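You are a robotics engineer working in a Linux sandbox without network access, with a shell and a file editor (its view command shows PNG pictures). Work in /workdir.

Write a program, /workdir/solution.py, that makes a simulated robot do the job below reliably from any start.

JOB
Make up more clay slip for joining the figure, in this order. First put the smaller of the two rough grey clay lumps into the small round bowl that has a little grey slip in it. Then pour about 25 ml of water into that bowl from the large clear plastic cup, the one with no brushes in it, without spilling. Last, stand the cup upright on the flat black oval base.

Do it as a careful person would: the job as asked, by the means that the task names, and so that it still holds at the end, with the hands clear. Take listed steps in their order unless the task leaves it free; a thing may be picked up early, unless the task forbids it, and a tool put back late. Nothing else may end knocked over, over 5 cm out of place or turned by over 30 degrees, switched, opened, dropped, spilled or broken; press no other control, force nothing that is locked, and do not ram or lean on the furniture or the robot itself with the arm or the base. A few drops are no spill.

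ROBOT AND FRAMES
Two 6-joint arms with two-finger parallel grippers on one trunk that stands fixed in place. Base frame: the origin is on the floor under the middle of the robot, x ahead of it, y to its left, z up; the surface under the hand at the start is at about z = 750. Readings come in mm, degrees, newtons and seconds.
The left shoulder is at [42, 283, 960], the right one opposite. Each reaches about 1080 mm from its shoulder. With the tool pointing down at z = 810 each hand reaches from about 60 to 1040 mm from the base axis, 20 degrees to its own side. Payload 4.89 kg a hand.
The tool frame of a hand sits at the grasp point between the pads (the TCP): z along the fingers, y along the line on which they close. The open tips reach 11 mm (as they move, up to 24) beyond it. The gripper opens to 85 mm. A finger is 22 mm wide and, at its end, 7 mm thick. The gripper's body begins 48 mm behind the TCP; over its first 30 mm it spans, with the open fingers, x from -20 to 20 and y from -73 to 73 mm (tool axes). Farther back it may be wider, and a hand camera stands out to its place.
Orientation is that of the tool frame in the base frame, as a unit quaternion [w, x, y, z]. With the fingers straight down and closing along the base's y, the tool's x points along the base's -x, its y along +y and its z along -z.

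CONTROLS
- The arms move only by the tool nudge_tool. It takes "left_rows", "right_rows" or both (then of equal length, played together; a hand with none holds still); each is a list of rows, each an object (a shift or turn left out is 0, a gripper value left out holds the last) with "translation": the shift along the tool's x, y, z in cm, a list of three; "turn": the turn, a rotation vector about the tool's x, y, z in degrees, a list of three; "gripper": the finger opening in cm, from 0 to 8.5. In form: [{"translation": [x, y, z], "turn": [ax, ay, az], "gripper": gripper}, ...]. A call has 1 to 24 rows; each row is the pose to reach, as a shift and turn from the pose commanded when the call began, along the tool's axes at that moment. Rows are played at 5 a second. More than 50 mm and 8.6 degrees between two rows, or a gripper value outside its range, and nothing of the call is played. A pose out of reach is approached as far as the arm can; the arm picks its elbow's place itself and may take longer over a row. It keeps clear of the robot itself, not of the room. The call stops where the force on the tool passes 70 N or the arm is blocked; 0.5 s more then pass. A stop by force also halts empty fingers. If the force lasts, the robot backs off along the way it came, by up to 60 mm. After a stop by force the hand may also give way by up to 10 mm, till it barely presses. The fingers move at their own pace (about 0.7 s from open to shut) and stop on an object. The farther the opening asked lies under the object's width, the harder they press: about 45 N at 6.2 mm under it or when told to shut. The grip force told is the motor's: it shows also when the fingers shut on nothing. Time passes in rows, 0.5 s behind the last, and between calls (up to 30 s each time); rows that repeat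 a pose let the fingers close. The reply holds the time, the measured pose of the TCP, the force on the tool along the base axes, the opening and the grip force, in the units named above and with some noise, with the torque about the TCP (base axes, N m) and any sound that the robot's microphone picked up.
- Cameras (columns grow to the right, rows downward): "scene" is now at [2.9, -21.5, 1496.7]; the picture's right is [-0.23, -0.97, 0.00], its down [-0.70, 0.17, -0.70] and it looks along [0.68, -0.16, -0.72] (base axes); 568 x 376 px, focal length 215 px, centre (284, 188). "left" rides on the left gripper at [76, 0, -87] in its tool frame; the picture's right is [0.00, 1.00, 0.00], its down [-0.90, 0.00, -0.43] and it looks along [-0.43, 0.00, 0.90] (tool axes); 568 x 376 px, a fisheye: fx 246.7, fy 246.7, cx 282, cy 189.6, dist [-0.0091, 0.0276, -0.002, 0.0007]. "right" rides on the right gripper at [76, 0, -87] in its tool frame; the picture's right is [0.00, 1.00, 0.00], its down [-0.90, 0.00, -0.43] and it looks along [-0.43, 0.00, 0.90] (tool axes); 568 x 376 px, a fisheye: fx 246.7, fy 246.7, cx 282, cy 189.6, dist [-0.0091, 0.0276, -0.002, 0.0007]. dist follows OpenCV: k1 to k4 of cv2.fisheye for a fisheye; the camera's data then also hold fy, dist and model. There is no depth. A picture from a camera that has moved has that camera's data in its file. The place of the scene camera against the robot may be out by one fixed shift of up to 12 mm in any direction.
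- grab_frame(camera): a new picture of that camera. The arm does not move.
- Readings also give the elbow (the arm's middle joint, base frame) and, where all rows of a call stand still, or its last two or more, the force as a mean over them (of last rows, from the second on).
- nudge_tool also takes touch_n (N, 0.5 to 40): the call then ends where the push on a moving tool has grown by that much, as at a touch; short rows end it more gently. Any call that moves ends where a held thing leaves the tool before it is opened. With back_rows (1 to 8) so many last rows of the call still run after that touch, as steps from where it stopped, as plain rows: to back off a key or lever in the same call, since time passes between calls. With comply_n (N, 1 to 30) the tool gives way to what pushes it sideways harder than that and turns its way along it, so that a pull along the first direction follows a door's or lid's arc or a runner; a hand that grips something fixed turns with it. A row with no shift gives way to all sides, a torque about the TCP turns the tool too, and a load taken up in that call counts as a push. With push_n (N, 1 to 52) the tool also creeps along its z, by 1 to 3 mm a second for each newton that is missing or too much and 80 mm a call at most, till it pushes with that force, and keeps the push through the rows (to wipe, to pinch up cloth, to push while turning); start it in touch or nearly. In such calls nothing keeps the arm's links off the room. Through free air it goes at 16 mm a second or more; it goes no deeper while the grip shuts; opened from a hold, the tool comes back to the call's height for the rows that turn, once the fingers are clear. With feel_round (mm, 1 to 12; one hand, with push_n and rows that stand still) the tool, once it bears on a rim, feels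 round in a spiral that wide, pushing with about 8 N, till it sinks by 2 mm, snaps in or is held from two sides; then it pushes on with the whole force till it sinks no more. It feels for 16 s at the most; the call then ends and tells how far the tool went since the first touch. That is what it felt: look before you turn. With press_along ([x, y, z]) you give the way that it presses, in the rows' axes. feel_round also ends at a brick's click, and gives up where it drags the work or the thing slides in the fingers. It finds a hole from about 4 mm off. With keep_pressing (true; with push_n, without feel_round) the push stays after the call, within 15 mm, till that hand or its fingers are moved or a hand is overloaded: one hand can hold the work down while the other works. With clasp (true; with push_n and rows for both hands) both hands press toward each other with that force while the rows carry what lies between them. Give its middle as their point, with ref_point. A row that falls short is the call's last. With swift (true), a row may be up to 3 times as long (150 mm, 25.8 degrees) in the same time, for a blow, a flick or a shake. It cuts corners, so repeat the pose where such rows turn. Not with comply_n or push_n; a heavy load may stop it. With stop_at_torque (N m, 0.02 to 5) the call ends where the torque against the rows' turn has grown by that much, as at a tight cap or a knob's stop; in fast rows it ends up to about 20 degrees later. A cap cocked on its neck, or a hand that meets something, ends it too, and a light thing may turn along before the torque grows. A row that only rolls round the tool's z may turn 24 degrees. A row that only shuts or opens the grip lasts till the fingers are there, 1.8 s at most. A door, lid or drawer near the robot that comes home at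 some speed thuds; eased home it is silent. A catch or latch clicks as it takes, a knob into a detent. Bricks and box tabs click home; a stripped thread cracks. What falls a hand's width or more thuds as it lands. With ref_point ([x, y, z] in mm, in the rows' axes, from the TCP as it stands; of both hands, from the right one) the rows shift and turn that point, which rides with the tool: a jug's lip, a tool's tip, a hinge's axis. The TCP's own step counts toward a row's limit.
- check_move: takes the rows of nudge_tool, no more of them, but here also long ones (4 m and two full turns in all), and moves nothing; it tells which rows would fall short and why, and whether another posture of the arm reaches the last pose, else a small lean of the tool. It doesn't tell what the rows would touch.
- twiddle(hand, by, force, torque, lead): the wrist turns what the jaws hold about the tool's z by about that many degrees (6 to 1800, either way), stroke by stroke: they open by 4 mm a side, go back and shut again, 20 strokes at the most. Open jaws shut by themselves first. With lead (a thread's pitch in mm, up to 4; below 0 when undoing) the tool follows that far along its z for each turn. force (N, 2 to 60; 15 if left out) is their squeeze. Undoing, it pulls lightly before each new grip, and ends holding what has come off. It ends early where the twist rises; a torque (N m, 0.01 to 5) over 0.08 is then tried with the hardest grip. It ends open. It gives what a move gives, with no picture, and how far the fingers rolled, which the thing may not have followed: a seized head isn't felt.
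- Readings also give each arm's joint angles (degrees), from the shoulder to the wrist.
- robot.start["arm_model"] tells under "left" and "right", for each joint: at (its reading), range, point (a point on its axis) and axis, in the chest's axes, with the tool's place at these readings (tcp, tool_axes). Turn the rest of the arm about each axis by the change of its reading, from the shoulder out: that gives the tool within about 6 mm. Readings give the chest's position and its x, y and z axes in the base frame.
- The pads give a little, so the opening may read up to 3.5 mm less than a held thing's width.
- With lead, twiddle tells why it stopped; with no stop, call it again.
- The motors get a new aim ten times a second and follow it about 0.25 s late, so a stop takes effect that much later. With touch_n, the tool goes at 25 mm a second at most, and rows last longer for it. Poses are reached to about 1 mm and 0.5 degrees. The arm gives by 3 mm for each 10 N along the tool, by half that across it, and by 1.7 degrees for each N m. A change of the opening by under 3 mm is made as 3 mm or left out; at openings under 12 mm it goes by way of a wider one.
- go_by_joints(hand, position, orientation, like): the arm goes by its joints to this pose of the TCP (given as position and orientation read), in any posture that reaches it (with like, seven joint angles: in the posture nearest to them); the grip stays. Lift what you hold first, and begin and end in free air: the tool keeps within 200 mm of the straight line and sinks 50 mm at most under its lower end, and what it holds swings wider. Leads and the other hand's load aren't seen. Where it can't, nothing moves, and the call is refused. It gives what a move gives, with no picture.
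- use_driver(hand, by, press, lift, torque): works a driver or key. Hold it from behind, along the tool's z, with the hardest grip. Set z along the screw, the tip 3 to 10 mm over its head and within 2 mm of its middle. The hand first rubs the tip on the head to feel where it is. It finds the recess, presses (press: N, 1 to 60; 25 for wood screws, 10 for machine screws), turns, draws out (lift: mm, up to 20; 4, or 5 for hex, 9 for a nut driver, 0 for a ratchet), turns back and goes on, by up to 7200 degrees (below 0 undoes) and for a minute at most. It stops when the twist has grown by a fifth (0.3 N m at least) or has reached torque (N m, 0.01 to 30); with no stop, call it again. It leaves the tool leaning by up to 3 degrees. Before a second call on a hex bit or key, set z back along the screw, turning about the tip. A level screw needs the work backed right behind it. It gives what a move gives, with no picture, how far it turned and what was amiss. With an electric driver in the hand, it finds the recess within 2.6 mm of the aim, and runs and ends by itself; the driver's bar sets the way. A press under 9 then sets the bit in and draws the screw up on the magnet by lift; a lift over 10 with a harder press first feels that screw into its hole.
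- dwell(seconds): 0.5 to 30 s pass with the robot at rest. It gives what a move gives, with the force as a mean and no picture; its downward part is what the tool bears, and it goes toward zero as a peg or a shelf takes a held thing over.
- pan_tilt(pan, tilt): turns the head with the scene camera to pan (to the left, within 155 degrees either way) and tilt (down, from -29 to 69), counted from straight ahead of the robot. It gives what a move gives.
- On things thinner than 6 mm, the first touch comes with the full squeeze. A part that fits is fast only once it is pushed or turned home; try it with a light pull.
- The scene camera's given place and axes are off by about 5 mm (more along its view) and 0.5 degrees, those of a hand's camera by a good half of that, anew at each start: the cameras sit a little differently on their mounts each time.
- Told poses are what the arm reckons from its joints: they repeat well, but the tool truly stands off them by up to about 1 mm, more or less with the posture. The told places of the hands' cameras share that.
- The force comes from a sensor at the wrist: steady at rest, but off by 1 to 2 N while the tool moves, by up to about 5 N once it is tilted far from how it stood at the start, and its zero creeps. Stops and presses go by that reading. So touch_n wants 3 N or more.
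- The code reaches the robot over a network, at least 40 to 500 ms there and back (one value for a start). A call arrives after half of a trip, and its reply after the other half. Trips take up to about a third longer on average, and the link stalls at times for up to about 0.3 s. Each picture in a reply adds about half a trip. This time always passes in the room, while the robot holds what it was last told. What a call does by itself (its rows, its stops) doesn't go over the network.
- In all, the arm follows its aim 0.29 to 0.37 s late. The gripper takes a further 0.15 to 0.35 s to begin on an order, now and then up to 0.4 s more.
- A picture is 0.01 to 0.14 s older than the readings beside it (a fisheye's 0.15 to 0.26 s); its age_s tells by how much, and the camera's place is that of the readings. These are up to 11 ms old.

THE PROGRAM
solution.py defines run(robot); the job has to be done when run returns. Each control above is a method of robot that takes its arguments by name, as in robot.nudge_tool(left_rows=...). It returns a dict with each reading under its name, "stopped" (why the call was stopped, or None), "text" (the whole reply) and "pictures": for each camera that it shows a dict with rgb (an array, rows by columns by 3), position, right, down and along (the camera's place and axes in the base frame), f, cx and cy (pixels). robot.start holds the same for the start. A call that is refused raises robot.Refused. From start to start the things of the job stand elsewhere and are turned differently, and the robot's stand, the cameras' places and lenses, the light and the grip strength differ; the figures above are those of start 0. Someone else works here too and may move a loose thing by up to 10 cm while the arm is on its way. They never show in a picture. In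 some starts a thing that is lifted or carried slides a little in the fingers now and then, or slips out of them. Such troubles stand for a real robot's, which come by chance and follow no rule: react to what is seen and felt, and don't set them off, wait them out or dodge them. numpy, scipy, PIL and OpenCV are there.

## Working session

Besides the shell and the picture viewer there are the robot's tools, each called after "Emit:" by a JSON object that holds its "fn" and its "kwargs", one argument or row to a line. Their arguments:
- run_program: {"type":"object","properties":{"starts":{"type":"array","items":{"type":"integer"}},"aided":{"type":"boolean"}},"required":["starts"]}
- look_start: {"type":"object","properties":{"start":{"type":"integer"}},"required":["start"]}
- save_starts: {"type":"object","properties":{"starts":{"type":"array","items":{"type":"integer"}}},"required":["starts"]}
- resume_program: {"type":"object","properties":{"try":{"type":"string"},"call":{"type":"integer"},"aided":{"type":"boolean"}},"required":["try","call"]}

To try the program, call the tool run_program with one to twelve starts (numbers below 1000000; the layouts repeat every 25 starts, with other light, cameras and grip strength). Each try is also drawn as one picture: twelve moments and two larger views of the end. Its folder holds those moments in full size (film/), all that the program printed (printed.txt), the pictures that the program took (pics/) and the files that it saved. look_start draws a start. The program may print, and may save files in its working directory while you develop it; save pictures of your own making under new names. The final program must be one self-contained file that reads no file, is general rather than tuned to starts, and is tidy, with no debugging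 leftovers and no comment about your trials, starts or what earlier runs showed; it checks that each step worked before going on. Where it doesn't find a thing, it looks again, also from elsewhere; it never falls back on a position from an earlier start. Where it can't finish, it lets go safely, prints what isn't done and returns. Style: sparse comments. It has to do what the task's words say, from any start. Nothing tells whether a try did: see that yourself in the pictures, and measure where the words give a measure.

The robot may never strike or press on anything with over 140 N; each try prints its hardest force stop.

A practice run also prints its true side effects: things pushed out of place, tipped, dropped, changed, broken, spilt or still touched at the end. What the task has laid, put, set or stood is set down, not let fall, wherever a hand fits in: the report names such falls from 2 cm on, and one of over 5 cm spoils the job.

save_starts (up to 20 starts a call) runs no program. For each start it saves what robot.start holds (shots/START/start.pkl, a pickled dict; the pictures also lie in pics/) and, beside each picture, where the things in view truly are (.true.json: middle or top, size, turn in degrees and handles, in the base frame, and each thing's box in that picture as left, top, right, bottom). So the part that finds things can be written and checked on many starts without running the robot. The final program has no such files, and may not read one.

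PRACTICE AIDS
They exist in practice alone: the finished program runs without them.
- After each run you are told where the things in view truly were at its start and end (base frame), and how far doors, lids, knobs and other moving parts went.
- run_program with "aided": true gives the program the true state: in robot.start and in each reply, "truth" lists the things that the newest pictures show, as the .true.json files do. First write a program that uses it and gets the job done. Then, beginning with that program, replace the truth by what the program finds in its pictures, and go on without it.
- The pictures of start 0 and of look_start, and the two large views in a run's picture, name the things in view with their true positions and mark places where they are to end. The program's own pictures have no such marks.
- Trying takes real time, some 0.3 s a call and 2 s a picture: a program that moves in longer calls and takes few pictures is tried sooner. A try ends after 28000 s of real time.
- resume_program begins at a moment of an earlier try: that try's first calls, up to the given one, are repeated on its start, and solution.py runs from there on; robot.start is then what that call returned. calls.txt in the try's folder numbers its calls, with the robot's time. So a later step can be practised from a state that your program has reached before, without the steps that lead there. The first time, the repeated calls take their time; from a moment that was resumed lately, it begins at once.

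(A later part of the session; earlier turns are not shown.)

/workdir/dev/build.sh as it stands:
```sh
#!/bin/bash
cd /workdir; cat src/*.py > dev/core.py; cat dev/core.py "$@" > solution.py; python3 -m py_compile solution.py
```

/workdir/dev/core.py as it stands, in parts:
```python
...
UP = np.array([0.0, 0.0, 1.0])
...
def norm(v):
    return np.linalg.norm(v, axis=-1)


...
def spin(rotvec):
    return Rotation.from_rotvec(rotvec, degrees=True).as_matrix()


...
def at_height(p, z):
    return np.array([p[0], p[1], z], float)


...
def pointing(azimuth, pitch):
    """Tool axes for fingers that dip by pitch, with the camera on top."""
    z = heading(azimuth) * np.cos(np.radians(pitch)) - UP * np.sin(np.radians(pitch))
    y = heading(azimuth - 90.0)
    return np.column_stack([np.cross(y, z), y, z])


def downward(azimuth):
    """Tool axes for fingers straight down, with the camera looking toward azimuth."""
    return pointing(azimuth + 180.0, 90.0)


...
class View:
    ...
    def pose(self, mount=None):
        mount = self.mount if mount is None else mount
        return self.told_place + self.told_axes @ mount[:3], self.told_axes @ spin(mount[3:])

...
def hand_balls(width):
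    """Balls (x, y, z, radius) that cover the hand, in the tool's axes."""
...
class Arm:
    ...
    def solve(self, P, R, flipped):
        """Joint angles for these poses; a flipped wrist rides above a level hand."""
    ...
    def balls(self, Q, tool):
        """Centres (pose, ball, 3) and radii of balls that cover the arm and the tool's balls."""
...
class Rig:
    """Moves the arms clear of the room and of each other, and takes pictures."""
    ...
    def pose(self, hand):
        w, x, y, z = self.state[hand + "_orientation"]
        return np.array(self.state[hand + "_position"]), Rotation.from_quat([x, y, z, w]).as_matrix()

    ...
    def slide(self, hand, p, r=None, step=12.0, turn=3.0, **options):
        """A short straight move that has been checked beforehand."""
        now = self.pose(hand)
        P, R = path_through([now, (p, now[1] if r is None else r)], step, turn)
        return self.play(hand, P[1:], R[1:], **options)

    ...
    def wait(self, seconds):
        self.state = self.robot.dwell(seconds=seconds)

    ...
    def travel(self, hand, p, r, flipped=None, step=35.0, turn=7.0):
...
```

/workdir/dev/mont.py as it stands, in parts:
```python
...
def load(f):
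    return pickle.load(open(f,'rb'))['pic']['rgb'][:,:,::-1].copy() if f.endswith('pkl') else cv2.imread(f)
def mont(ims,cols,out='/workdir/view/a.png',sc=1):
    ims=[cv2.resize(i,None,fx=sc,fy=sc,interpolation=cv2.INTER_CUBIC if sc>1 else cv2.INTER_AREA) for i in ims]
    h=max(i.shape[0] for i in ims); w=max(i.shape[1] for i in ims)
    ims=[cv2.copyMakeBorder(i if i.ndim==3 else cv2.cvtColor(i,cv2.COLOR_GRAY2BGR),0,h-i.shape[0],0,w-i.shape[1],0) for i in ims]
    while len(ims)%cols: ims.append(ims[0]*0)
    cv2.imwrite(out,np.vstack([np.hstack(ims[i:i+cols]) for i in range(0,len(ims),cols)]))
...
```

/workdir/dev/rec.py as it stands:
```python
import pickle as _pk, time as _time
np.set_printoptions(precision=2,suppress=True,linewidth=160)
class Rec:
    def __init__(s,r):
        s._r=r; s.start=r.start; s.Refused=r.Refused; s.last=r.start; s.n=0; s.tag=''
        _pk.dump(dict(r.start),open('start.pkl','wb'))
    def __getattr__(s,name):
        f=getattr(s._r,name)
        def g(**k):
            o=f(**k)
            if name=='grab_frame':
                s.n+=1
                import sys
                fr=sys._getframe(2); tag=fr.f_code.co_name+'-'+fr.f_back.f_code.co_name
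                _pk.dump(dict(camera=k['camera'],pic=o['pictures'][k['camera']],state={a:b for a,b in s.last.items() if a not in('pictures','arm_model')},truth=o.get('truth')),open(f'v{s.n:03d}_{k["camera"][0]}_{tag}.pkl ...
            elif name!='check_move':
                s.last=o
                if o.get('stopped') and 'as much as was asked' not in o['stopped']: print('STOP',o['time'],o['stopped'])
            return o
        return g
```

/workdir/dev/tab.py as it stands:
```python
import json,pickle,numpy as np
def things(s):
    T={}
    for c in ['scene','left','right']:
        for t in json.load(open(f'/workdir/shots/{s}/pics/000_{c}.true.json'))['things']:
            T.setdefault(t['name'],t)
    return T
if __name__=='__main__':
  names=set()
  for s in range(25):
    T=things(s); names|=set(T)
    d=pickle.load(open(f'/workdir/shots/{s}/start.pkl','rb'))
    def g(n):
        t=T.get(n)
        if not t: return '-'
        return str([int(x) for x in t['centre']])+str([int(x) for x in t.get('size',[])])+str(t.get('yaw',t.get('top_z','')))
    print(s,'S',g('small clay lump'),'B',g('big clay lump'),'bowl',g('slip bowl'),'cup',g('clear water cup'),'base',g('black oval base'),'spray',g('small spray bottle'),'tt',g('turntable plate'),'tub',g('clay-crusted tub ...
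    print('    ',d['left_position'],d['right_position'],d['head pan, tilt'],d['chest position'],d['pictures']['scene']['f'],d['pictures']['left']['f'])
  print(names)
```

View /workdir/start0/pics/000_scene.png

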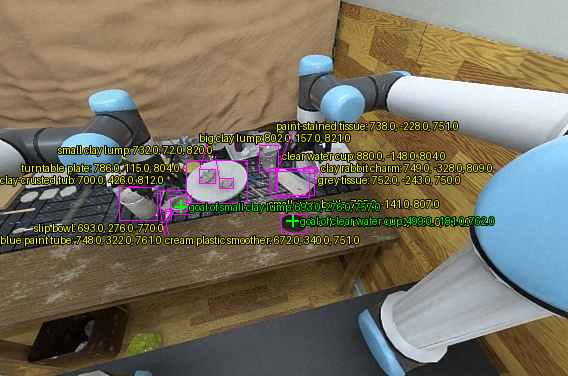

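```bash
cd /workdir; ls runs/011_start2 runs/011_start11 | head -120; cat runs/011_start11/printed.txt | cut -c1-250 | head -50; cat runs/011_start2/printed.txt | cut -c1-200 | head -80; python3 dev/tab.py | head -40
```

```text
runs/011_start11:
calls.txt
film
film.png
pics
printed.txt
solution.py
start.pkl
v001_l_snap-survey.pkl
v002_r_snap-survey.pkl
v003_r_snap-survey.pkl
v004_r_snap-survey.pkl
v005_r_snap-survey.pkl
v006_r_snap-survey.pkl
v007_r_snap-survey.pkl
v008_r_snap-survey.pkl
v009_r_snap-survey.pkl
v010_r_snap-survey.pkl
v011_r_snap-survey.pkl
v012_r_snap-survey.pkl
v013_r_snap-survey.pkl
v014_r_snap-survey.pkl
v015_r_snap-survey.pkl
v016_r_snap-survey.pkl
v017_r_take_lump-put_lump_in_bowl.pkl
v018_r_carry_lump-put_lump_in_bowl.pkl
v019_r_lump_in_bowl-put_lump_in_bowl.pkl
v020_r_snap-look_round.pkl
v021_r_snap-look_round.pkl
v022_r_snap-look_round.pkl
v023_r_snap-look_round.pkl
v024_r_reach_cup-take_cup.pkl
v025_r_reach_cup-take_cup.pkl
v026_r_reach_cup-take_cup.pkl
v027_r_snap-look_round.pkl
v028_r_snap-look_round.pkl
v029_r_snap-look_round.pkl
v030_r_snap-look_round.pkl
v031_r_reach_cup-take_cup.pkl
v032_r_reach_cup-take_cup.pkl
v033_r_reach_cup-take_cup.pkl
v034_r_snap-look_round.pkl
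v035_r_snap-look_round.pkl
v036_r_snap-look_round.pkl
v037_r_snap-look_round.pkl
v038_r_reach_cup-take_cup.pkl
v039_r_reach_cup-take_cup.pkl
v040_r_reach_cup-take_cup.pkl
v041_r_snap-look_round.pkl
v042_r_snap-look_round.pkl
v043_r_snap-look_round.pkl
v044_r_snap-look_round.pkl
v045_r_reach_cup-take_cup.pkl
v046_r_reach_cup-take_cup.pkl
v047_r_reach_cup-take_cup.pkl

runs/011_start2:
calls.txt
film
film.png
pics
printed.txt
solution.py
start.pkl
v001_l_snap-survey.pkl
v002_r_snap-survey.pkl
v003_l_snap-survey.pkl
v004_l_snap-survey.pkl
v005_l_snap-survey.pkl
v006_l_snap-survey.pkl
v007_l_snap-survey.pkl
v008_l_snap-survey.pkl
v009_l_snap-survey.pkl
v010_r_snap-survey.pkl
v011_r_snap-survey.pkl
v012_r_snap-survey.pkl
v013_r_snap-survey.pkl
v014_r_snap-survey.pkl
v015_r_snap-survey.pkl
v016_r_snap-survey.pkl
v017_l_take_lump-put_lump_in_bowl.pkl
v018_l_carry_lump-put_lump_in_bowl.pkl
v019_l_lump_in_bowl-put_lump_in_bowl.pkl
v020_r_snap-look_round.pkl
v021_r_snap-look_round.pkl
v022_r_snap-look_round.pkl
v023_r_snap-look_round.pkl
v024_r_reach_cup-take_cup.pkl
v025_r_reach_cup-take_cup.pkl
v026_r_reach_cup-take_cup.pkl
v027_r_reach_cup-take_cup.pkl
v028_r_watch_cup-take_cup.pkl
v029_r_watch_cup-measure_water.pkl
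v030_r_watch_cup-measure_water.pkl
v031_r_watch_cup-measure_water.pkl
v032_r_watch_cup-measure_water.pkl
v033_r_watch_cup-measure_water.pkl
v034_r_watch_cup-measure_water.pkl
v035_r_pour_to-pour_water.pkl
v036_r_pour_to-pour_water.pkl
v037_r_pour_to-pour_water.pkl
v038_r_watch_cup-measure_water.pkl
v039_r_watch_cup-measure_water.pkl
v040_r_watch_cup-measure_water.pkl
v041_r_watch_cup-measure_water.pkl
v042_r_watch_cup-measure_water.pkl
v043_r_watch_cup-measure_water.pkl
lump Lump(area=2381.25, middle=array([ 499.42, -891.12,    0.  ]), top=np.float64(832.2567380196199), narrow=np.float64(162.88061624580033)) [(np.float64(-68.7), 'left', np.float64(-107.11938375419969)), (np.float64(1.8), 'right', np.float64(-107.119
match 0.887609 0 -1
grip 55 55.2 0.1
grip 50 50.5 0.1
grip 45 45.3 0.2
grip 40 40.0 4.3
carried None 40.0 2.4
bowl [ 614.36 -717.22  789.45] [ 615.04 -717.14  790.  ]
release [ 615.  -717.4  796.8] 40.0 3.0 47.0
in bowl [ 614.87 -716.99  790.  ] 0.08281578
lump done 103.8
grasp 5.149817276000976 right -95.037097640682 (np.float64(-137.0), 'left', np.float64(-76.13763183070289))
reach 70 90 None [-1.01 -0.24  0.03] 0.98
reach 70 0 None [-0.41  0.23  0.07] 0.91
reach 35 0 stopped in row 3 (right hand): the force on the tool changed by as much as was asked; the commanded pose now lies on the row's line, as far along as the tool got [ 0.19 -0.24 -0.25] 0.93
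grasp 4.763306427001953 right -95.06026734883912 (np.float64(-137.0), 'left', np.float64(-76.14575516755616))
reach 70 90 None [-0.97  0.36 -0.11] 0.98
reach 70 0 None [-0.25  0.2   0.  ] 0.92
reach 35 0 stopped in row 2 (right hand): the force on the tool changed by as much as was asked; the commanded pose now lies on the row's line, as far along as the tool got [-0.01 -0.03 -0.02] 0.93
grasp 4.381924438476562 right -95.06375186642624 (np.float64(-137.0), 'left', np.float64(-76.14427953723975))
reach 70 90 None [-0.95  0.77 -0.03] 0.98
reach 70 0 None [-0.77  0.67 -0.25] 0.94
reach 35 0 stopped in row 2 (right hand): the force on the tool changed by as much as was asked; the commanded pose now lies on the row's line, as far along as the tool got [ 0.82 -0.26 -0.06] 0.93
grasp 4.746788787841797 right -95.05159813203518 (np.float64(-137.0), 'left', np.float64(-76.14137653577598))
reach 70 90 None [-0.99  0.13 -0.08] 0.97
reach 70 0 None [-0.34  0.47 -0.15] 0.91
reach 35 0 stopped in row 2 (right hand): the force on the tool changed by as much as was asked; the commanded pose now lies on the row's line, as far along as the tool got [-0.08  0.18 -0.15] 0.91
Traceback (most recent call last):
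  File "solution.py", line 1451, in run
    j.take_cup(); print('cup taken',j.rig.state['time'])
    ~~~~~~~~~~^^
  File "solution.py", line 1261, in take_cup
    raise Halt("the cup could not be taken")
<run_path>.Halt: the cup could not be taken
lump Lump(area=2262.5, middle=array([632.71,  74.03,   0.  ]), top=np.float64(832.6254749133619), narrow=np.float64(-147.28706449326396)) [(np.float64(2.8), 'left', np.float64(-57.287064493263955)), (
match 0.7731378 2 -1
grip 55 55.1 0.1
grip 50 50.4 0.1
grip 45 45.5 0.1
STOP 77.3 stopped in row 4 (left hand): the held thing left the tool; the commanded pose is now the measured one
grip 40 40.8 1.2
grip 35 34.3 4.1
carried None 34.3 3.6
bowl [591.69 277.62 790.04] [592.24 277.77 790.  ]
release [591.9 278.1 796. ] 34.3 3.9 42.8
in bowl [591.82 277.74 790.  ] 0.08520587
lump done 104.7
grasp 11.084710693359375 right 41.88889209318169 (np.float64(6.061144256591797), 'left', np.float64(-47.213377194612384))
reach 70 90 None [ 0.89 -1.17  0.17] 0.99
reach 70 0 None [0.02 0.22 0.47] 0.85
reach 35 0 None [ 0.08 -0.01  0.45] 0.9
reach 0 0 None [-0.02 -0.41  0.61] 0.98
squeeze 73.0 74.9 9.2
  watch 0.89 [  9.42   1.2  -60.79] [-2.92 -0.23 57.22] 8.7
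cup taken 144.2
pour plan 10.458997090657553 (np.float64(42.69020261513132), -60, 0)
  watch 0.99 [  9.29   0.94 -60.95] [-3.06 -0.03 57.22] 8.6
water 0 82.2 0.32
  watch 1.0 [  9.59   1.13 -60.69] [-3.13 -0.04 57.21] 8.8
water 10 83.4 0.32
  watch 1.0 [  9.37   1.25 -60.93] [-2.97 -0.12 57.22] 8.3
water 15 83.8 0.32
  watch 1.0 [  9.49   1.25 -60.86] [-3.06 -0.12 57.22] 8.4
water 20 84.4 0.31
  watch 1.0 [  9.36   1.22 -60.81] [-2.99 -0.11 57.22] 8.4
water 25 84.4 0.32
  watch 1.0 [  9.39   1.22 -60.83] [-3.   -0.11 57.22] 8.4
water 30 84.4 0.32
bowl 31.632269312641313 [591.82 277.74 790.  ] [592.41 277.32 790.01]
bowl 55.63226931264131 [592.41 277.32 790.01] [592.68 276.89 790.  ]
  watch 1.0 [  9.5    1.22 -60.95] [-3.07  0.05 57.22] 8.3
water 0 43.9 0.24
  watch 1.0 [  9.89   1.16 -60.58] [-3.2  -0.06 57.21] 8.1
water 10 45.5 0.25
  watch 1.0 [  9.75   0.83 -60.98] [-3.11 -0.08 57.22] 8.1
water 15 45.8 0.27
  watch 1.0 [  9.89   0.89 -60.91] [-3.2  -0.1  57.21] 8.0
water 20 45.8 0.25
  watch 1.0 [ 10.     0.87 -61.01] [-3.27 -0.09 57.21] 8.6
water 25 45.8 0.24
  watch 1.0 [  9.95   0.87 -61.  ] [-3.23 -0.08 57.21] 8.5
water 30 45.8 0.25
POUR 69.6 extra 3.0 full 84.4 poured 38.7 -> -0.8
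poured 199.9
Traceback (most recent call last):
  File "solution.py", line 1453, in run
    j.stand_cup(); print('stood',j.rig.state['time'])
    ~~~~~~~~~~~^^
  File "solution.py", line 1423, in stand_cup
    self.base = self.look_past_cup("oval base", find_base, self.base)
                ~~~~~~~~~~~~~~~~~~^^^^^^^^^^^^^^^^^^^^^^^^^^^^^^^^^^^
  File "solution.py", line 1297, in look_past_cup
    self.carry_cup(*pose)
    ~~~~~~~~~~~~~~^^^^^^^
  File "solution.py", line 1285, in carry_cup
    self.rig.travel(self.hand, p, r, step=20, turn=5)
    ~~~~~~~~~~~~~~~^^^^^^^^^^^^^^^^^^^^^^^^^^^^^^^^^^
  File "solution.py", line 610, in travel
    self.make_way(hand, self.arms[hand].solve(P, R, self.flipped(hand)))
    ~~~~~~~~~~~~~^^^^^^^^^^^^^^^^^^^^^^^^^^^^^^^^^^^^^^^^^^^^^^^^^^^^^^^
  File "solution.py", line 574, in make_way
    raise Halt("the arms are in each other's way")
<run_path>.Halt: the arms are in each other's way
0 S [732, 72, 820][]835.0 B [802, 157, 821][]839.0 bowl [693, 276, 770][86, 86, 41]-90.0 cup [880, -148, 804][93, 91, 109]-142.0 base [499, -181, 754][90, 106, 9]-27.0 spray [735, -141, 807][36, 36, 114]-90.0 tt [786, 115, 804][] tub [700, 426, 812][109, 109, 123]-50.0
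     [513.0, 225.8, 1022.6] [515.5, -220.5, 1060.5] [-13.6, 45.8] [-0.1, -0.1, 959.9] 215.3 246.7
1 S [632, -28, 820][]835.0 B [702, 57, 821][]839.0 bowl [593, 176, 770][86, 86, 41]-90.0 cup [780, -248, 804][93, 91, 109]-142.0 base [419, -311, 754][90, 106, 9]68.0 spray [635, -241, 807][36, 36, 114]-90.0 tt - tub [600, 326, 812][109, 109, 123]-50.0
     [539.0, 155.0, 1107.9] [617.0, -332.2, 1072.0] [-7.8, 55.2] [0.0, -0.1, 959.9] 250.3 246.7
2 S [632, 72, 820][]835.0 B [702, 157, 821][]839.0 bowl [593, 277, 770][86, 86, 41]-90.0 cup [780, -148, 804][93, 91, 109]-142.0 base [344, -139, 754][90, 106, 9]43.0 spray [635, -141, 807][36, 36, 114]-90.0 tt [686, 115, 804][] tub [600, 426, 812][109, 109, 123]-50.0
     [608.2, 270.9, 1084.5] [548.8, -111.6, 1124.3] [-8.5, 56.2] [0.1, -0.0, 959.9] 255.3 246.7
3 S [682, 22, 820][]835.0 B - bowl [643, 226, 770][86, 86, 41]-90.0 cup [830, -198, 804][93, 91, 109]-142.0 base [422, -158, 754][90, 106, 9]-69.0 spray [685, -191, 807][36, 36, 114]-90.0 tt - tub [650, 376, 812][109, 109, 123]-50.0
     [555.4, 309.7, 1059.0] [634.6, -241.1, 1072.4] [-10.2, 47.9] [-0.0, 0.0, 960.0] 291.5 246.7
4 S [732, 22, 820][]835.0 B [802, 107, 821][]839.0 bowl [693, 226, 770][86, 86, 41]-90.0 cup [880, -198, 804][93, 91, 109]-142.0 base [398, -224, 754][90, 106, 9]-113.0 spray [735, -191, 807][36, 36, 114]-90.0 tt [786, 65, 804][] tub [700, 376, 812][109, 109, 123]-50.0
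     [533.3, 173.9, 1112.0] [495.8, -261.6, 1089.4] [-1.0, 55.7] [0.1, -0.1, 959.8] 255.7 246.7
5 S [732, 72, 820][]835.0 B - bowl [693, 276, 770][86, 86, 41]-90.0 cup [880, -148, 804][93, 91, 109]-142.0 base [435, -21, 754][90, 106, 9]-65.0 spray [735, -141, 807][36, 36, 114]-90.0 tt - tub [700, 426, 812][109, 109, 123]-50.0
     [599.8, 430.5, 1029.8] [550.1, -109.2, 1076.7] [-0.6, 54.5] [0.2, -0.0, 959.9] 274.0 246.7
6 S [682, 72, 820][]835.0 B - bowl [643, 276, 770][86, 86, 41]-90.0 cup [830, -148, 804][93, 91, 109]-142.0 base [466, 159, 754][90, 106, 9]144.0 spray [685, -141, 807][36, 36, 114]-90.0 tt - tub [650, 426, 812][109, 109, 123]-50.0
     [579.2, 481.4, 1056.8] [549.0, -112.3, 1064.7] [-3.3, 53.7] [0.0, 0.0, 959.9] 270.8 246.7
7 S [632, -28, 820][]835.0 B [702, 57, 821][]839.0 bowl [593, 176, 770][86, 86, 41]-90.0 cup [780, -248, 804][93, 91, 109]-142.0 base [467, -1, 754][90, 106, 9]-165.0 spray [635, -241, 807][36, 36, 114]-90.0 tt [686, 15, 804][] tub [600, 326, 812][109, 109, 123]-50.0
     [540.1, 288.4, 1071.1] [620.0, -176.3, 1036.9] [6.7, 46.0] [0.0, 0.1, 959.8] 246.1 246.7
8 S [632, 72, 820][]835.0 B [702, 157, 821][]839.0 bowl [593, 276, 770][86, 86, 41]-90.0 cup [780, -148, 804][93, 91, 109]-142.0 base [419, -131, 754][90, 106, 9]-95.0 spray [635, -141, 807][36, 36, 114]-90.0 tt - tub [600, 426, 812][109, 109, 123]-50.0
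     [510.3, 232.0, 1086.0] [530.4, -182.7, 1026.5] [11.9, 51.8] [-0.1, -0.0, 959.8] 254.4 246.7
9 S [732, 22, 820][]835.0 B - bowl [693, 226, 770][86, 86, 41]-90.0 cup [880, -198, 804][93, 91, 109]-142.0 base [440, 34, 754][90, 106, 9]-124.0 spray - tt - tub [700, 376, 812][109, 109, 123]-50.0
     [608.2, 412.2, 1042.1] [543.9, -135.4, 1110.5] [-11.7, 49.0] [-0.2, 0.1, 959.9] 274.2 246.7
10 S [682, 22, 820][]835.0 B [752, 107, 821][]839.0 bowl [643, 226, 770][86, 86, 41]-90.0 cup [830, -198, 804][93, 91, 109]-142.0 base [466, -252, 754][90, 106, 9]-100.0 spray [685, -191, 807][36, 36, 114]-90.0 tt - tub [650, 376, 812][109, 109, 123]-50.0
     [589.3, 239.0, 1023.2] [562.6, -283.6, 1034.9] [8.2, 50.2] [0.0, 0.0, 959.9] 268.3 246.7
11 S [498, -891, 820][]835.0 B [608, -880, 821][]839.0 bowl [615, -719, 770][86, 86, 41]-135.0 cup [447, -1151, 804][93, 91, 109]173.0 base [65, -886, 754][90, 106, 9]148.0 spray - tt [567, -898, 804][] tub [725, -618, 812][109, 109, 123]-95.0
     [473.9, -12.7, 1129.4] [473.5, -574.3, 1022.3] [-61.7, 34.7] [0.2, -0.1, 960.0] 256.9 246.7
12 S [682, 72, 820][]835.0 B - bowl [643, 277, 770][86, 86, 41]-90.0 cup [830, -148, 804][93, 91, 109]-142.0 base [457, -104, 754][90, 106, 9]-152.0 spray [685, -141, 807][36, 36, 114]-90.0 tt - tub [650, 426, 812][109, 109, 123]-50.0
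     [471.6, 303.3, 1128.4] [524.9, -195.8, 1076.2] [12.1, 45.5] [-0.1, -0.0, 959.9] 294.5 246.7
13 S [682, 22, 820][]835.0 B [752, 107, 821][]839.0 bowl [643, 226, 770][86, 86, 41]-90.0 cup [830, -198, 804][93, 91, 109]-142.0 base [479, -17, 754][90, 106, 9]81.0 spray [685, -191, 807][36, 36, 114]-90.0 tt [736, 65, 804][] tub [650, 376, 812][109, 109, 123]-50.0
     [512.9, 227.4, 1057.6] [583.8, -133.1, 1091.3] [-6.5, 42.1] [0.0, -0.1, 959.9] 250.0 246.7
14 S [682, 22, 820][]835.0 B - bowl [643, 226, 770][86, 86, 41]-90.0 cup [584, -214, 804][93, 91, 109]17.0 base [455, -37, 754][90, 106, 9]-137.0 spray [685, -191, 807][36, 36, 114]-90.0 tt - tub [650, 376, 812][109, 109, 123]-50.0
     [562.4, 278.0, 1095.4] [616.5, -261.4, 1060.5] [-12.7, 51.3] [0.1, 0.1, 960.0] 238.5 246.7
15 S [682, 72, 820][]835.0 B - bowl [643, 277, 770][86, 86, 41]-90.0 cup [830, -148, 804][93, 91, 109]-142.0 base [441, -166, 754][90, 106, 9]77.0 spray - tt - tub [650, 426, 812][109, 109, 123]-50.0
     [631.8, 416.5, 1022.2] [530.6, -179.2, 1070.0] [-12.2, 55.0] [0.1, 0.1, 960.0] 220.4 246.7
16 S [682, 72, 820][]835.0 B [752, 157, 821][]839.0 bowl [643, 276, 770][86, 86, 41]-90.0 cup [830, -148, 804][93, 91, 109]-142.0 base [535, -87, 754][90, 106, 9]166.0 spray - tt - tub [650, 426, 812][109, 109, 123]-50.0
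     [687.1, 343.0, 1032.2] [618.8, -236.5, 1093.3] [19.2, 40.6] [0.1, -0.0, 960.2] 246.9 246.7
17 S [632, 22, 820][]835.0 B [702, 107, 821][]839.0 bowl [593, 227, 770][86, 86, 41]-90.0 cup [780, -198, 804][93, 91, 109]-142.0 base [479, -289, 754][90, 106, 9]-94.0 spray [635, -191, 807][36, 36, 114]-90.0 tt [686, 65, 804][] tub [600, 376, 812][109, 109, 123]-50.0
     [521.0, 207.0, 1056.4] [528.0, -188.2, 1086.9] [3.0, 45.2] [0.0, -0.1, 959.9] 254.8 246.7
18 S [682, 22, 820][]835.0 B - bowl [643, 226, 770][86, 86, 41]-90.0 cup [830, -198, 804][93, 91, 109]-142.0 base [532, -123, 754][90, 106, 9]-143.0 spray [685, -191, 807][36, 36, 114]-90.0 tt - tub [650, 376, 812][109, 109, 123]-50.0
     [599.0, 340.4, 1052.5] [657.7, -285.7, 1045.7] [5.6, 53.9] [-0.0, 0.1, 960.1] 233.3 246.7
19 S [632, 72, 820][]835.0 B - bowl [593, 276, 770][86, 86, 41]-90.0 cup [780, -148, 804][93, 91, 109]-142.0 base [402, -63, 754][90, 106, 9]-141.0 spray [635, -141, 807][36, 36, 114]-90.0 tt - tub [600, 426, 812][109, 109, 123]-50.0
     [619.2, 436.7, 1053.4] [552.5, -90.5, 1073.3] [11.1, 44.8] [-0.0, -0.0, 959.8] 212.7 246.7
```

```bash
cd /workdir; cat > dev/pk.py <<'E'
import sys,pickle,glob,cv2,numpy as np
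# usage: pk.py cols scale pkl...
cols=int(sys.argv[1]); sc=float(sys.argv[2]); ims=[]
for f in sys.argv[3:]:
    r=pickle.load(open(f,'rb')); im=np.asarray(r['pic']['rgb'])[...,::-1].copy()
    im=cv2.resize(im,None,fx=sc,fy=sc,interpolation=cv2.INTER_CUBIC if sc>1 else cv2.INTER_AREA)
    cv2.putText(im,f.split('/')[-1][:22],(4,14),0,0.45,(0,255,255),1); ims.append(im)
while len(ims)%cols: ims.append(ims[0]*0)
cv2.imwrite('/workdir/view/a.png',np.vstack([np.hstack(ims[i:i+cols]) for i in range(0,len(ims),cols)]))
E
python3 dev/pk.py 2 1.3 runs/011_start11/v02[0-3]* runs/011_start11/v024* runs/011_start11/v026*
```

```text
(no output)
```

View /workdir/view/a.png

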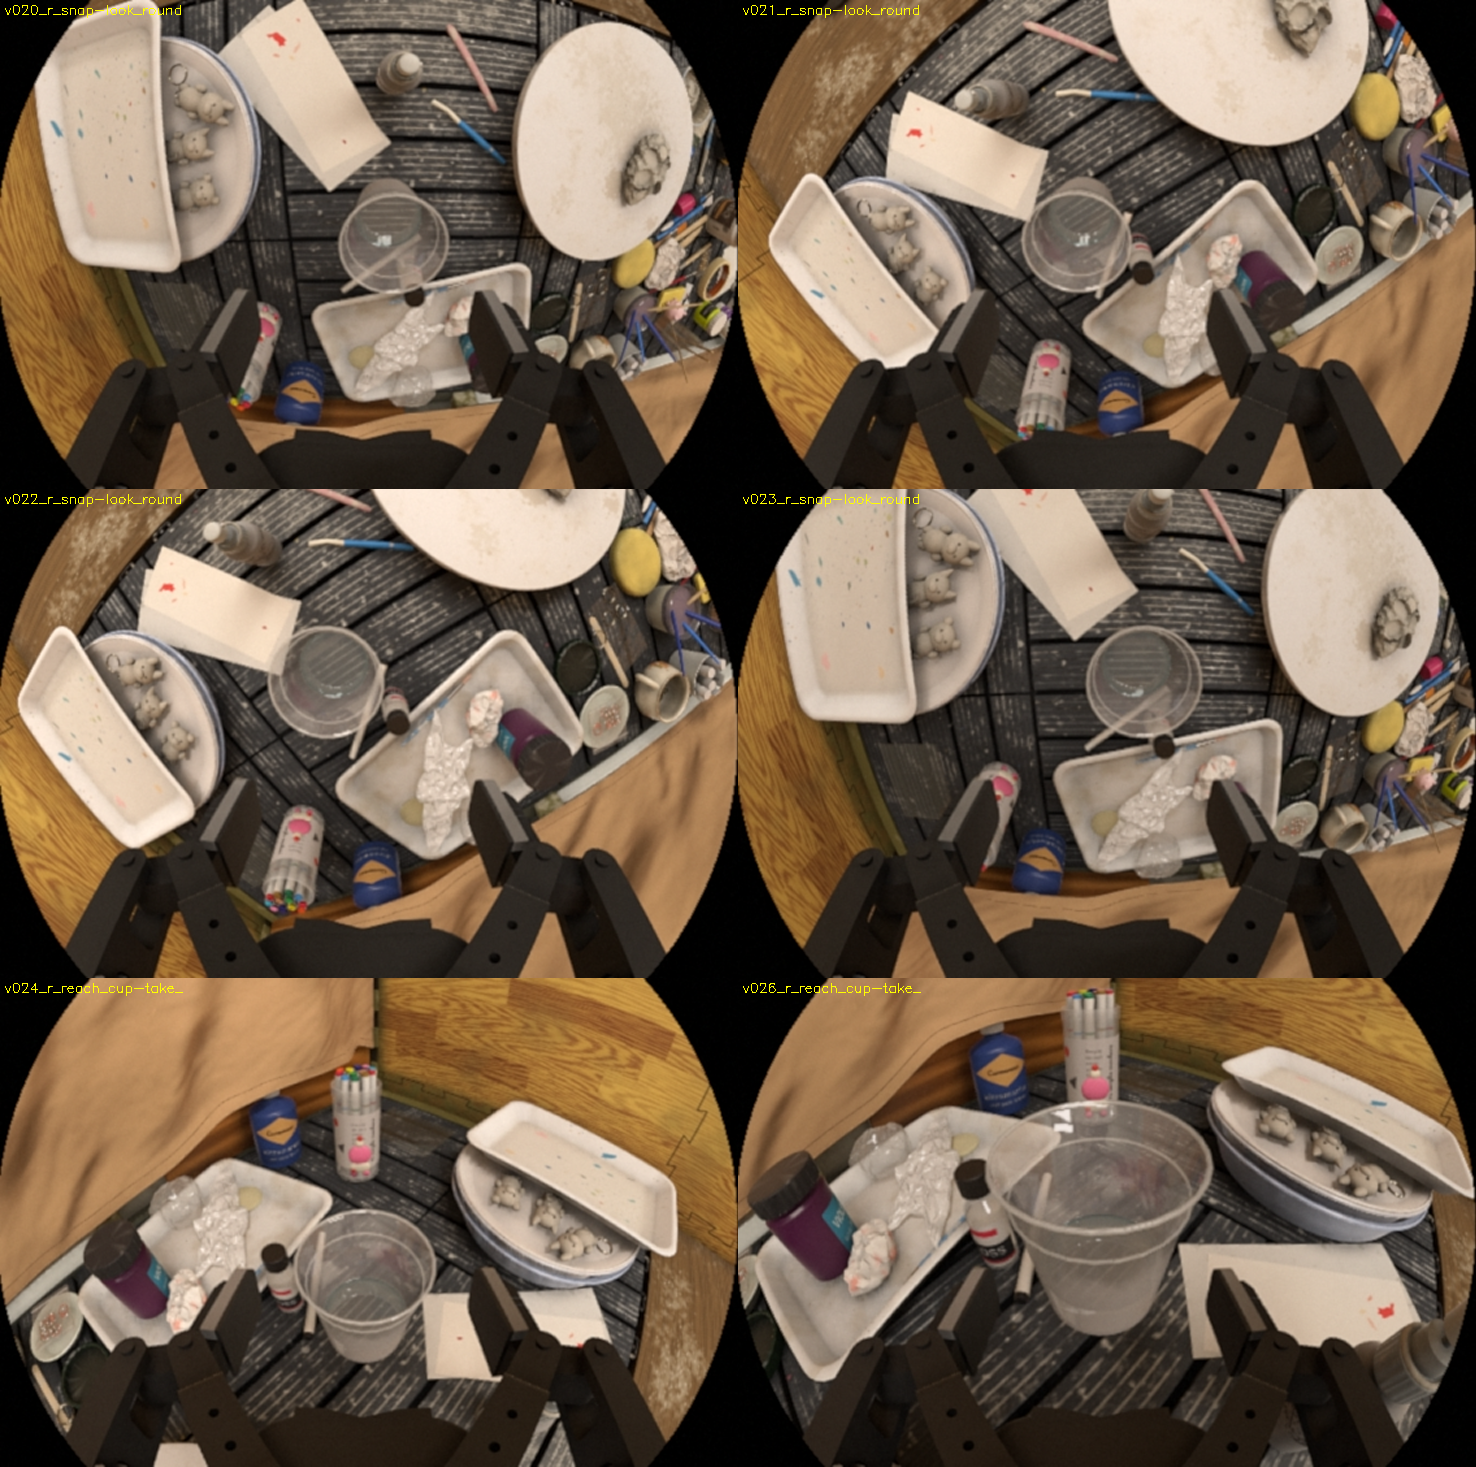

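```bash
cd /workdir; grep -n "" runs/011_start11/calls.txt | sed -n 78,104p | cut -c1-200; cat dev/t12.py | head -30
```

```text
78:78 146.2 s grab_frame
79:79 147.7 s nudge_tool
80:80 147.8 s grab_frame
81:81 149.9 s nudge_tool
82:82 150.0 s grab_frame
83:83 155.2 s nudge_tool
84:84 160.3 s go_by_joints
85:85 161.6 s nudge_tool
86:86 163.5 s nudge_tool
87:87 163.6 s grab_frame
88:88 166.1 s nudge_tool
89:89 166.2 s grab_frame
90:90 167.8 s nudge_tool
91:91 167.9 s grab_frame
92:92 169.9 s nudge_tool
93:93 172.2 s nudge_tool
94:94 173.5 s nudge_tool
95:95 178.6 s go_by_joints
96:96 179.7 s nudge_tool
97:97 179.7 s grab_frame
98:98 181.8 s nudge_tool
99:99 181.9 s grab_frame
100:100 183.5 s nudge_tool
101:101 183.6 s grab_frame
102:102 185.9 s nudge_tool
103:103 186.0 s grab_frame
104:104 192.0 s nudge_tool
from off import *
j=rebuilt('011_start11')
for r in recs('011_start11','*reach*')[:6]:
    st=r['state']; j.rig.state=st
    print(r['name'],st['right_position'],st['right_contact_force'],st['right_wrist_torque'],st['right_joint angles'],st['right_elbow'])
    c,rad=j.rig.body('right'); g=j.room.clearance(c)-rad; o=np.argsort(g[7:])[:4]+7
    print('   ',[(int(k-39),c[k].round().tolist(),round(g[k])) for k in o])
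```

```bash
cd /workdir; cat > dev/e8.py <<'E'
def run(robot):
    st=robot.start
    def show(o): print(np.round(o['right_position'],1),o['right_contact_force'],o['right_wrist_torque'],o.get('stopped'))
    show(st)
    for i in range(9):
        o=robot.nudge_tool(right_rows=[{'translation':[0,0,0.3]}]*3); o=robot.dwell(seconds=0.6); show(o)
        if norm(np.array(o['right_contact_force'])-st['right_contact_force'])>9: break
    robot.grab_frame(camera='right')
E
bash dev/build.sh dev/rec.py dev/e8.py
```

```text
(no output)
```

Emit:
{"fn": "resume_program", "kwargs": {
  "try": "011_start11",
  "call": 88
}}

```text
start 11: the program ran to its end; ended at 189 s after 19 calls; force stops 0; side effects: turntable plate is still touched; picture: runs/012_start11/film.png
truly, at the start (base frame, mm): small clay lump middle [498.0, -891.0, 820.0]; slip bowl middle [615.0, -719.0, 770.0], turned -135.0 degrees; clear water cup middle [447.0, -1151.0, 804.0], turned 173.0 degrees; black oval base middle [65.0, -886.0, 754.0], turned 148.0 degrees; cream plastic smoother middle [645.0, -659.0, 751.0], turned -51.0 degrees; clay-crusted tub middle [725.0, -618.0, 812.0], turned -95.0 degrees; blue paint tube middle [686.0, -725.0, 761.0], turned -81.0 degrees; big clay lump middle [608.0, -880.0, 821.0]; blue ball tool middle [725.0, -684.0, 756.0], turned 131.0 degrees; turntable plate middle [567.0, -898.0, 804.0], turned to -0.0 degrees (shut 0.0, open 360.0); yellow paint pot middle [777.0, -655.0, 764.0], turned -61.0 degrees; white turntable middle [567.0, -898.0, 772.0], turned -135.0 degrees
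truly, at the end (base frame, mm): small clay lump middle [614.0, -718.0, 764.0]; slip bowl middle [615.0, -719.0, 770.0], turned -135.0 degrees; clear water cup middle [447.0, -1151.0, 804.0], turned 173.0 degrees; black oval base middle [65.0, -886.0, 754.0], turned 148.0 degrees; lid middle [519.0, -1186.0, 822.0], turned 153.0 degrees; small varnish bottle middle [519.0, -1186.0, 788.0], turned 153.0 degrees; small spray bottle middle [349.0, -1043.0, 807.0], turned -135.0 degrees; white pen middle [494.0, -1206.0, 754.0], turned -96.0 degrees; fine pale blue brush middle [572.0, -1189.0, 757.0], turned -119.0 degrees; paint-stained tissue middle [290.0, -1108.0, 751.0], its own corners [[213.0, -1043.0, 750.0], [190.0, -1116.0, 751.0], [367.0, -1172.0, 751.0], [390.0, -1100.0, 751.0]], 100% lying open; grey tissue middle [289.0, -1127.0, 750.0], its own corners [[191.0, -1071.0, 750.0], [181.0, -1159.0, 750.0], [388.0, -1183.0, 750.0], [398.0, -1096.0, 750.0]], 100% lying open; red-stained tissue ball middle [632.0, -1181.0, 763.0]; white plastic tray middle [630.0, -1243.0, 762.0], turned -122.0 degrees; turntable plate middle [566.0, -899.0, 804.0], turned to 3.7 degrees (shut 0.0, open 360.0); clay rabbit charm middle [227.0, -1186.0, 809.0], turned -163.0 degrees; clay bear charm middle [274.0, -1270.0, 808.0], turned -122.0 degrees
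truly, parts that move: turntable plate turns from 0 (shut) to 360 (open) degrees: -0 at the start, -0.4 to 3.7 on the way, 3.7 at the end
[  453.1 -1080.4   834. ] [-1.8, 3.0, -4.6] [-0.79, -0.06, 0.28] None
[  453.  -1082.7   833. ] [-1.9, 2.4, -4.1] [-0.7, -0.05, 0.28] None
[  452.6 -1086.1   831.3] [-2.1, 2.3, -4.8] [-0.78, -0.04, 0.33] None
[  452.8 -1088.4   830.3] [-1.7, 2.6, -4.1] [-0.71, -0.03, 0.28] None
[  452.1 -1091.2   829.3] [-1.6, 2.5, -4.7] [-0.78, -0.03, 0.25] None
[  452.5 -1094.2   828.7] [-1.4, 3.1, -3.5] [-0.67, -0.08, 0.24] None
[  451.6 -1096.9   828.2] [-1.8, 2.3, -2.8] [-0.59, -0.06, 0.28] None
[  451.8 -1099.2   827.7] [-0.5, 4.7, 0.3] [-0.28, -0.22, 0.2] None
[  451.5 -1102.9   826.2] [-3.1, 1.4, -1.8] [-0.54, -0.08, 0.36] None
[  451.1 -1105.3   825. ] [-2.6, 1.4, -1.1] [-0.46, -0.09, 0.34] None
```

```bash
cd /workdir; ls runs/012_start11/film runs/011_start2/film; python3 -c "
from PIL import Image
import glob
for f in sorted(glob.glob('runs/012_start11/film/*'))[-3:]: print(f,Image.open(f).size)
print(Image.open('runs/012_start11/film.png').size)"; ls dev
```

```text
runs/011_start2/film:
00_0s.png
01_12s.png
02_31s.png
03_44s.png
04_69s.png
05_88s.png
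06_100s.png
07_121s.png
08_135s.png
09_153s.png
10_183s.png
11_200s.png

runs/012_start11/film:
00_0s.png
01_14s.png
02_26s.png
03_39s.png
04_66s.png
05_78s.png
06_99s.png
07_114s.png
08_132s.png
09_155s.png
10_172s.png
11_189s.png
runs/012_start11/film/09_155s.png (640, 400)
runs/012_start11/film/10_172s.png (640, 400)
runs/012_start11/film/11_189s.png (640, 400)
(1280, 1000)
base.py
build.sh
core.py
e1.py
e2.py
e3.py
e4.py
e5.py
e6.py
e7.py
e8.py
geo.py
kin.py
mont.py
off.py
pk.py
rec.py
t1.py
t10.py
t11.py
t12.py
t2.py
t3.py
t4.py
t5.py
t6.py
t7.py
t8.py
t9.py
tab.py
```

View /workdir/runs/012_start11/film.png

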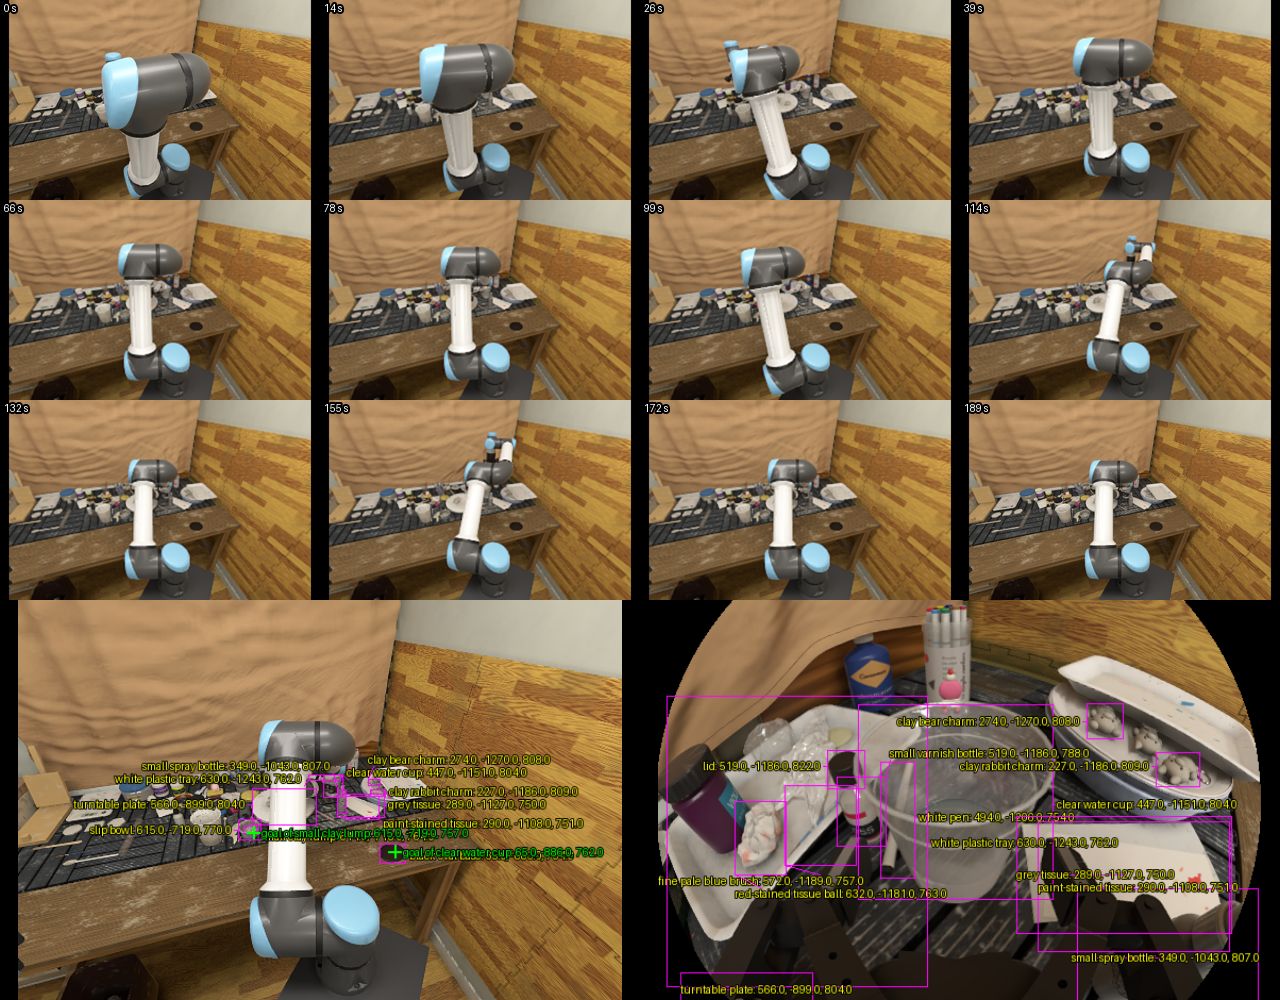

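```bash
cd /workdir; cat > dev/e8.py <<'E'
def run(robot):
    rig=Rig(robot); h='right'
    az=70
    rig.travel('left',np.array([250,600,1150.]),downward(60))
    spot=np.array([470,40,0.])
    rig.travel(h,at_height(spot,900),pointing(az,21),True)
    B=hand_balls(85)
    for pitch,roll in [(21,0),(14,0),(8,0),(8,20),(8,-20),(14,20),(14,40),(14,-40),(21,20),(21,40),(21,65),(21,90),(30,0),(10,65)]:
        r=pointing(az,pitch)@spin(np.array([0,0,roll]))
        depth=-(B[:,:3]@r[2]-B[:,3]).min()
        rig.slide(h,at_height(spot,750+depth+45),r)
        rig.slide(h,at_height(spot,750+depth+30),r); rig.wait(0.6)
        f0=np.array(rig.state[h+'_contact_force']); t0=np.array(rig.state[h+'_wrist_torque'])
        Q=rig.arms[h].solve(at_height(spot,750+depth)[None],r[None],True); c,rad=rig.arms[h].balls(Q,B)
        s=rig.slide(h,at_height(spot,750+depth-15),r,step=1.5,touch_n=6); rig.wait(0.6)
        f=np.array(rig.state[h+'_contact_force'])-f0; t=np.array(rig.state[h+'_wrist_torque'])-t0
        p,r1=rig.pose(h); rz=750-p[2]
        ry=(t[0]*1000+rz*f[1])/f[2]; rx=(rz*f[0]-t[1]*1000)/f[2]
        print(pitch,roll,'model',round(depth,1),'true',round(-rz,1),bool(s),'F',f,'at',(np.array([rx,ry,rz])@r1).round(),'arm',round((c[0,7:39,2]-rad[7:39]).min()-750))
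        rig.slide(h,p+UP*45,r)
E
bash dev/build.sh dev/rec.py dev/e8.py
```

```text
(no output)
```

Emit:
{"fn": "run_program", "kwargs": {
  "starts": [0]
}}

```text
start 0: the program ran to its end; ended at 217 s after 90 calls; force stops 0; side effects: none; picture: runs/013_start0/film.png
truly, at the start (base frame, mm): small clay lump middle [732.0, 72.0, 820.0]; slip bowl middle [693.0, 276.0, 770.0], turned -90.0 degrees; clear water cup middle [880.0, -148.0, 804.0], turned -142.0 degrees; black oval base middle [499.0, -181.0, 754.0], turned -27.0 degrees; spray button middle [735.0, -141.0, 876.0], slid to -0.0 (shut 0.0, open 6.0); cream plastic smoother middle [672.0, 340.0, 751.0], turned -6.0 degrees; clay-crusted tub middle [700.0, 426.0, 812.0], turned -50.0 degrees; small spray bottle middle [735.0, -141.0, 807.0], turned -90.0 degrees; small split ring middle [713.0, -358.0, 799.0], turned -90.0 degrees; big clay lump middle [802.0, 157.0, 821.0]; clay rabbit charm middle [749.0, -328.0, 809.0], turned -118.0 degrees; turntable plate middle [786.0, 115.0, 804.0], turned to -0.0 degrees (shut 0.0, open 360.0); blue paint tube middle [748.0, 322.0, 761.0], turned -36.0 degrees; grey wooden stick middle [775.0, 272.0, 754.0], turned -26.0 degrees; paint-stained tissue middle [738.0, -228.0, 751.0], its own corners [[638.0, -237.0, 750.0], [673.0, -305.0, 751.0], [838.0, -220.0, 751.0], [804.0, -152.0, 751.0]], 100% lying open; grey tissue middle [752.0, -243.0, 750.0], its own corners [[643.0, -273.0, 750.0], [697.0, -342.0, 750.0], [861.0, -213.0, 750.0], [806.0, -144.0, 750.0]], 100% lying open
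truly, at the end (base frame, mm): small clay lump middle [732.0, 72.0, 820.0]; slip bowl middle [693.0, 276.0, 770.0], turned -90.0 degrees; clear water cup middle [880.0, -148.0, 804.0], turned -142.0 degrees; black oval base middle [499.0, -181.0, 754.0], turned -27.0 degrees; pink smoothing stick middle [719.0, -55.0, 752.0], turned -149.0 degrees; spray button middle [735.0, -141.0, 876.0], slid to -0.0 (shut 0.0, open 6.0); small spray bottle middle [735.0, -141.0, 807.0], turned -90.0 degrees; turntable plate middle [786.0, 115.0, 804.0], turned to -0.0 degrees (shut 0.0, open 360.0); white turntable middle [786.0, 115.0, 772.0], turned -90.0 degrees; big clay lump middle [802.0, 157.0, 821.0]; blue hook tool middle [791.0, -56.0, 754.0], turned -127.0 degrees; cream plastic smoother middle [672.0, 340.0, 751.0], turned -6.0 degrees; paint-stained tissue middle [738.0, -228.0, 751.0], its own corners [[638.0, -237.0, 750.0], [673.0, -305.0, 751.0], [838.0, -220.0, 751.0], [804.0, -152.0, 751.0]], 100% lying open; grey wooden stick middle [775.0, 272.0, 754.0], turned -26.0 degrees; blue paint tube middle [748.0, 322.0, 761.0], turned -36.0 degrees; grey tissue middle [752.0, -243.0, 750.0], its own corners [[643.0, -273.0, 750.0], [697.0, -342.0, 750.0], [861.0, -213.0, 750.0], [806.0, -144.0, 750.0]], 100% lying open
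truly, parts that move: spray button slides from 0 (shut) to 6 (open) mm: -0 at the start, -0 to -0 on the way, -0 at the end; turntable plate turns from 0 (shut) to 360 (open) degrees: -0 at the start, -0 to -0 on the way, -0 at the end
21 0 model 14.4 true 19.4 True F [-0.1  0.7  0.8] at [-46.  57. -65.] arm 29
14 0 model 14.6 true 31.5 True F [ 0.1 -0.2  1.1] at [ -58.  -10. -103.] arm 11
8 0 model 25.4 true 40.6 True F [0.2 0.6 1.5] at [-54.  15. -90.] arm 5
8 20 model 35.0 true 43.3 True F [-0.2  0.5  0.7] at [-31.  60. -40.] arm 15
8 -20 model 35.0 true 43.5 True F [ 0.1 -0.3  0.4] at [-21. -87. -40.] arm 15
14 20 model 30.0 true 33.0 True F [0.6 0.1 0.7] at [-70. -43. -63.] arm 26
solution.py:1464: RuntimeWarning: divide by zero encountered in scalar divide
  ry=(t[0]*1000+rz*f[1])/f[2]; rx=(rz*f[0]-t[1]*1000)/f[2]
solution.py:1465: RuntimeWarning: invalid value encountered in matmul
  print(pitch,roll,'model',round(depth,1),'true',round(-rz,1),bool(s),'F',f,'at',(np.array([rx,ry,rz])@r1).round(),'arm',round((c[0,7:39,2]-rad[7:39]).min()-750))
14 40 model 46.7 true 45.9 True F [-0.3 -1.2  0. ] at [nan nan inf] arm 43
14 -40 model 46.7 true 45.6 True F [ 0.2 -0.2  1.3] at [ 15. -99. -20.] arm 43
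21 20 model 28.6 true 29.0 True F [ 0.9 -0.4  1. ] at [-42.  -0. -23.] arm 44
21 40 model 40.4 true 40.6 True F [-0.8 -0.1  1.7] at [-16.  41.  12.] arm 55
21 65 model 54.1 true 53.5 True F [-0.5 -0.2  1.8] at [ 19.  87. -33.] arm 69
21 90 model 59.1 true 55.0 True F [-0.9 -0.2  2.9] at [-22.  66. -18.] arm 74
30 0 model 14.7 true 15.2 True F [-0.1 -0.8  0.3] at [150.  -8. 288.] arm 53
10 65 model 65.1 true 64.3 True F [-0.2 -0.1  2.3] at [  1.  78. -28.] arm 50
```

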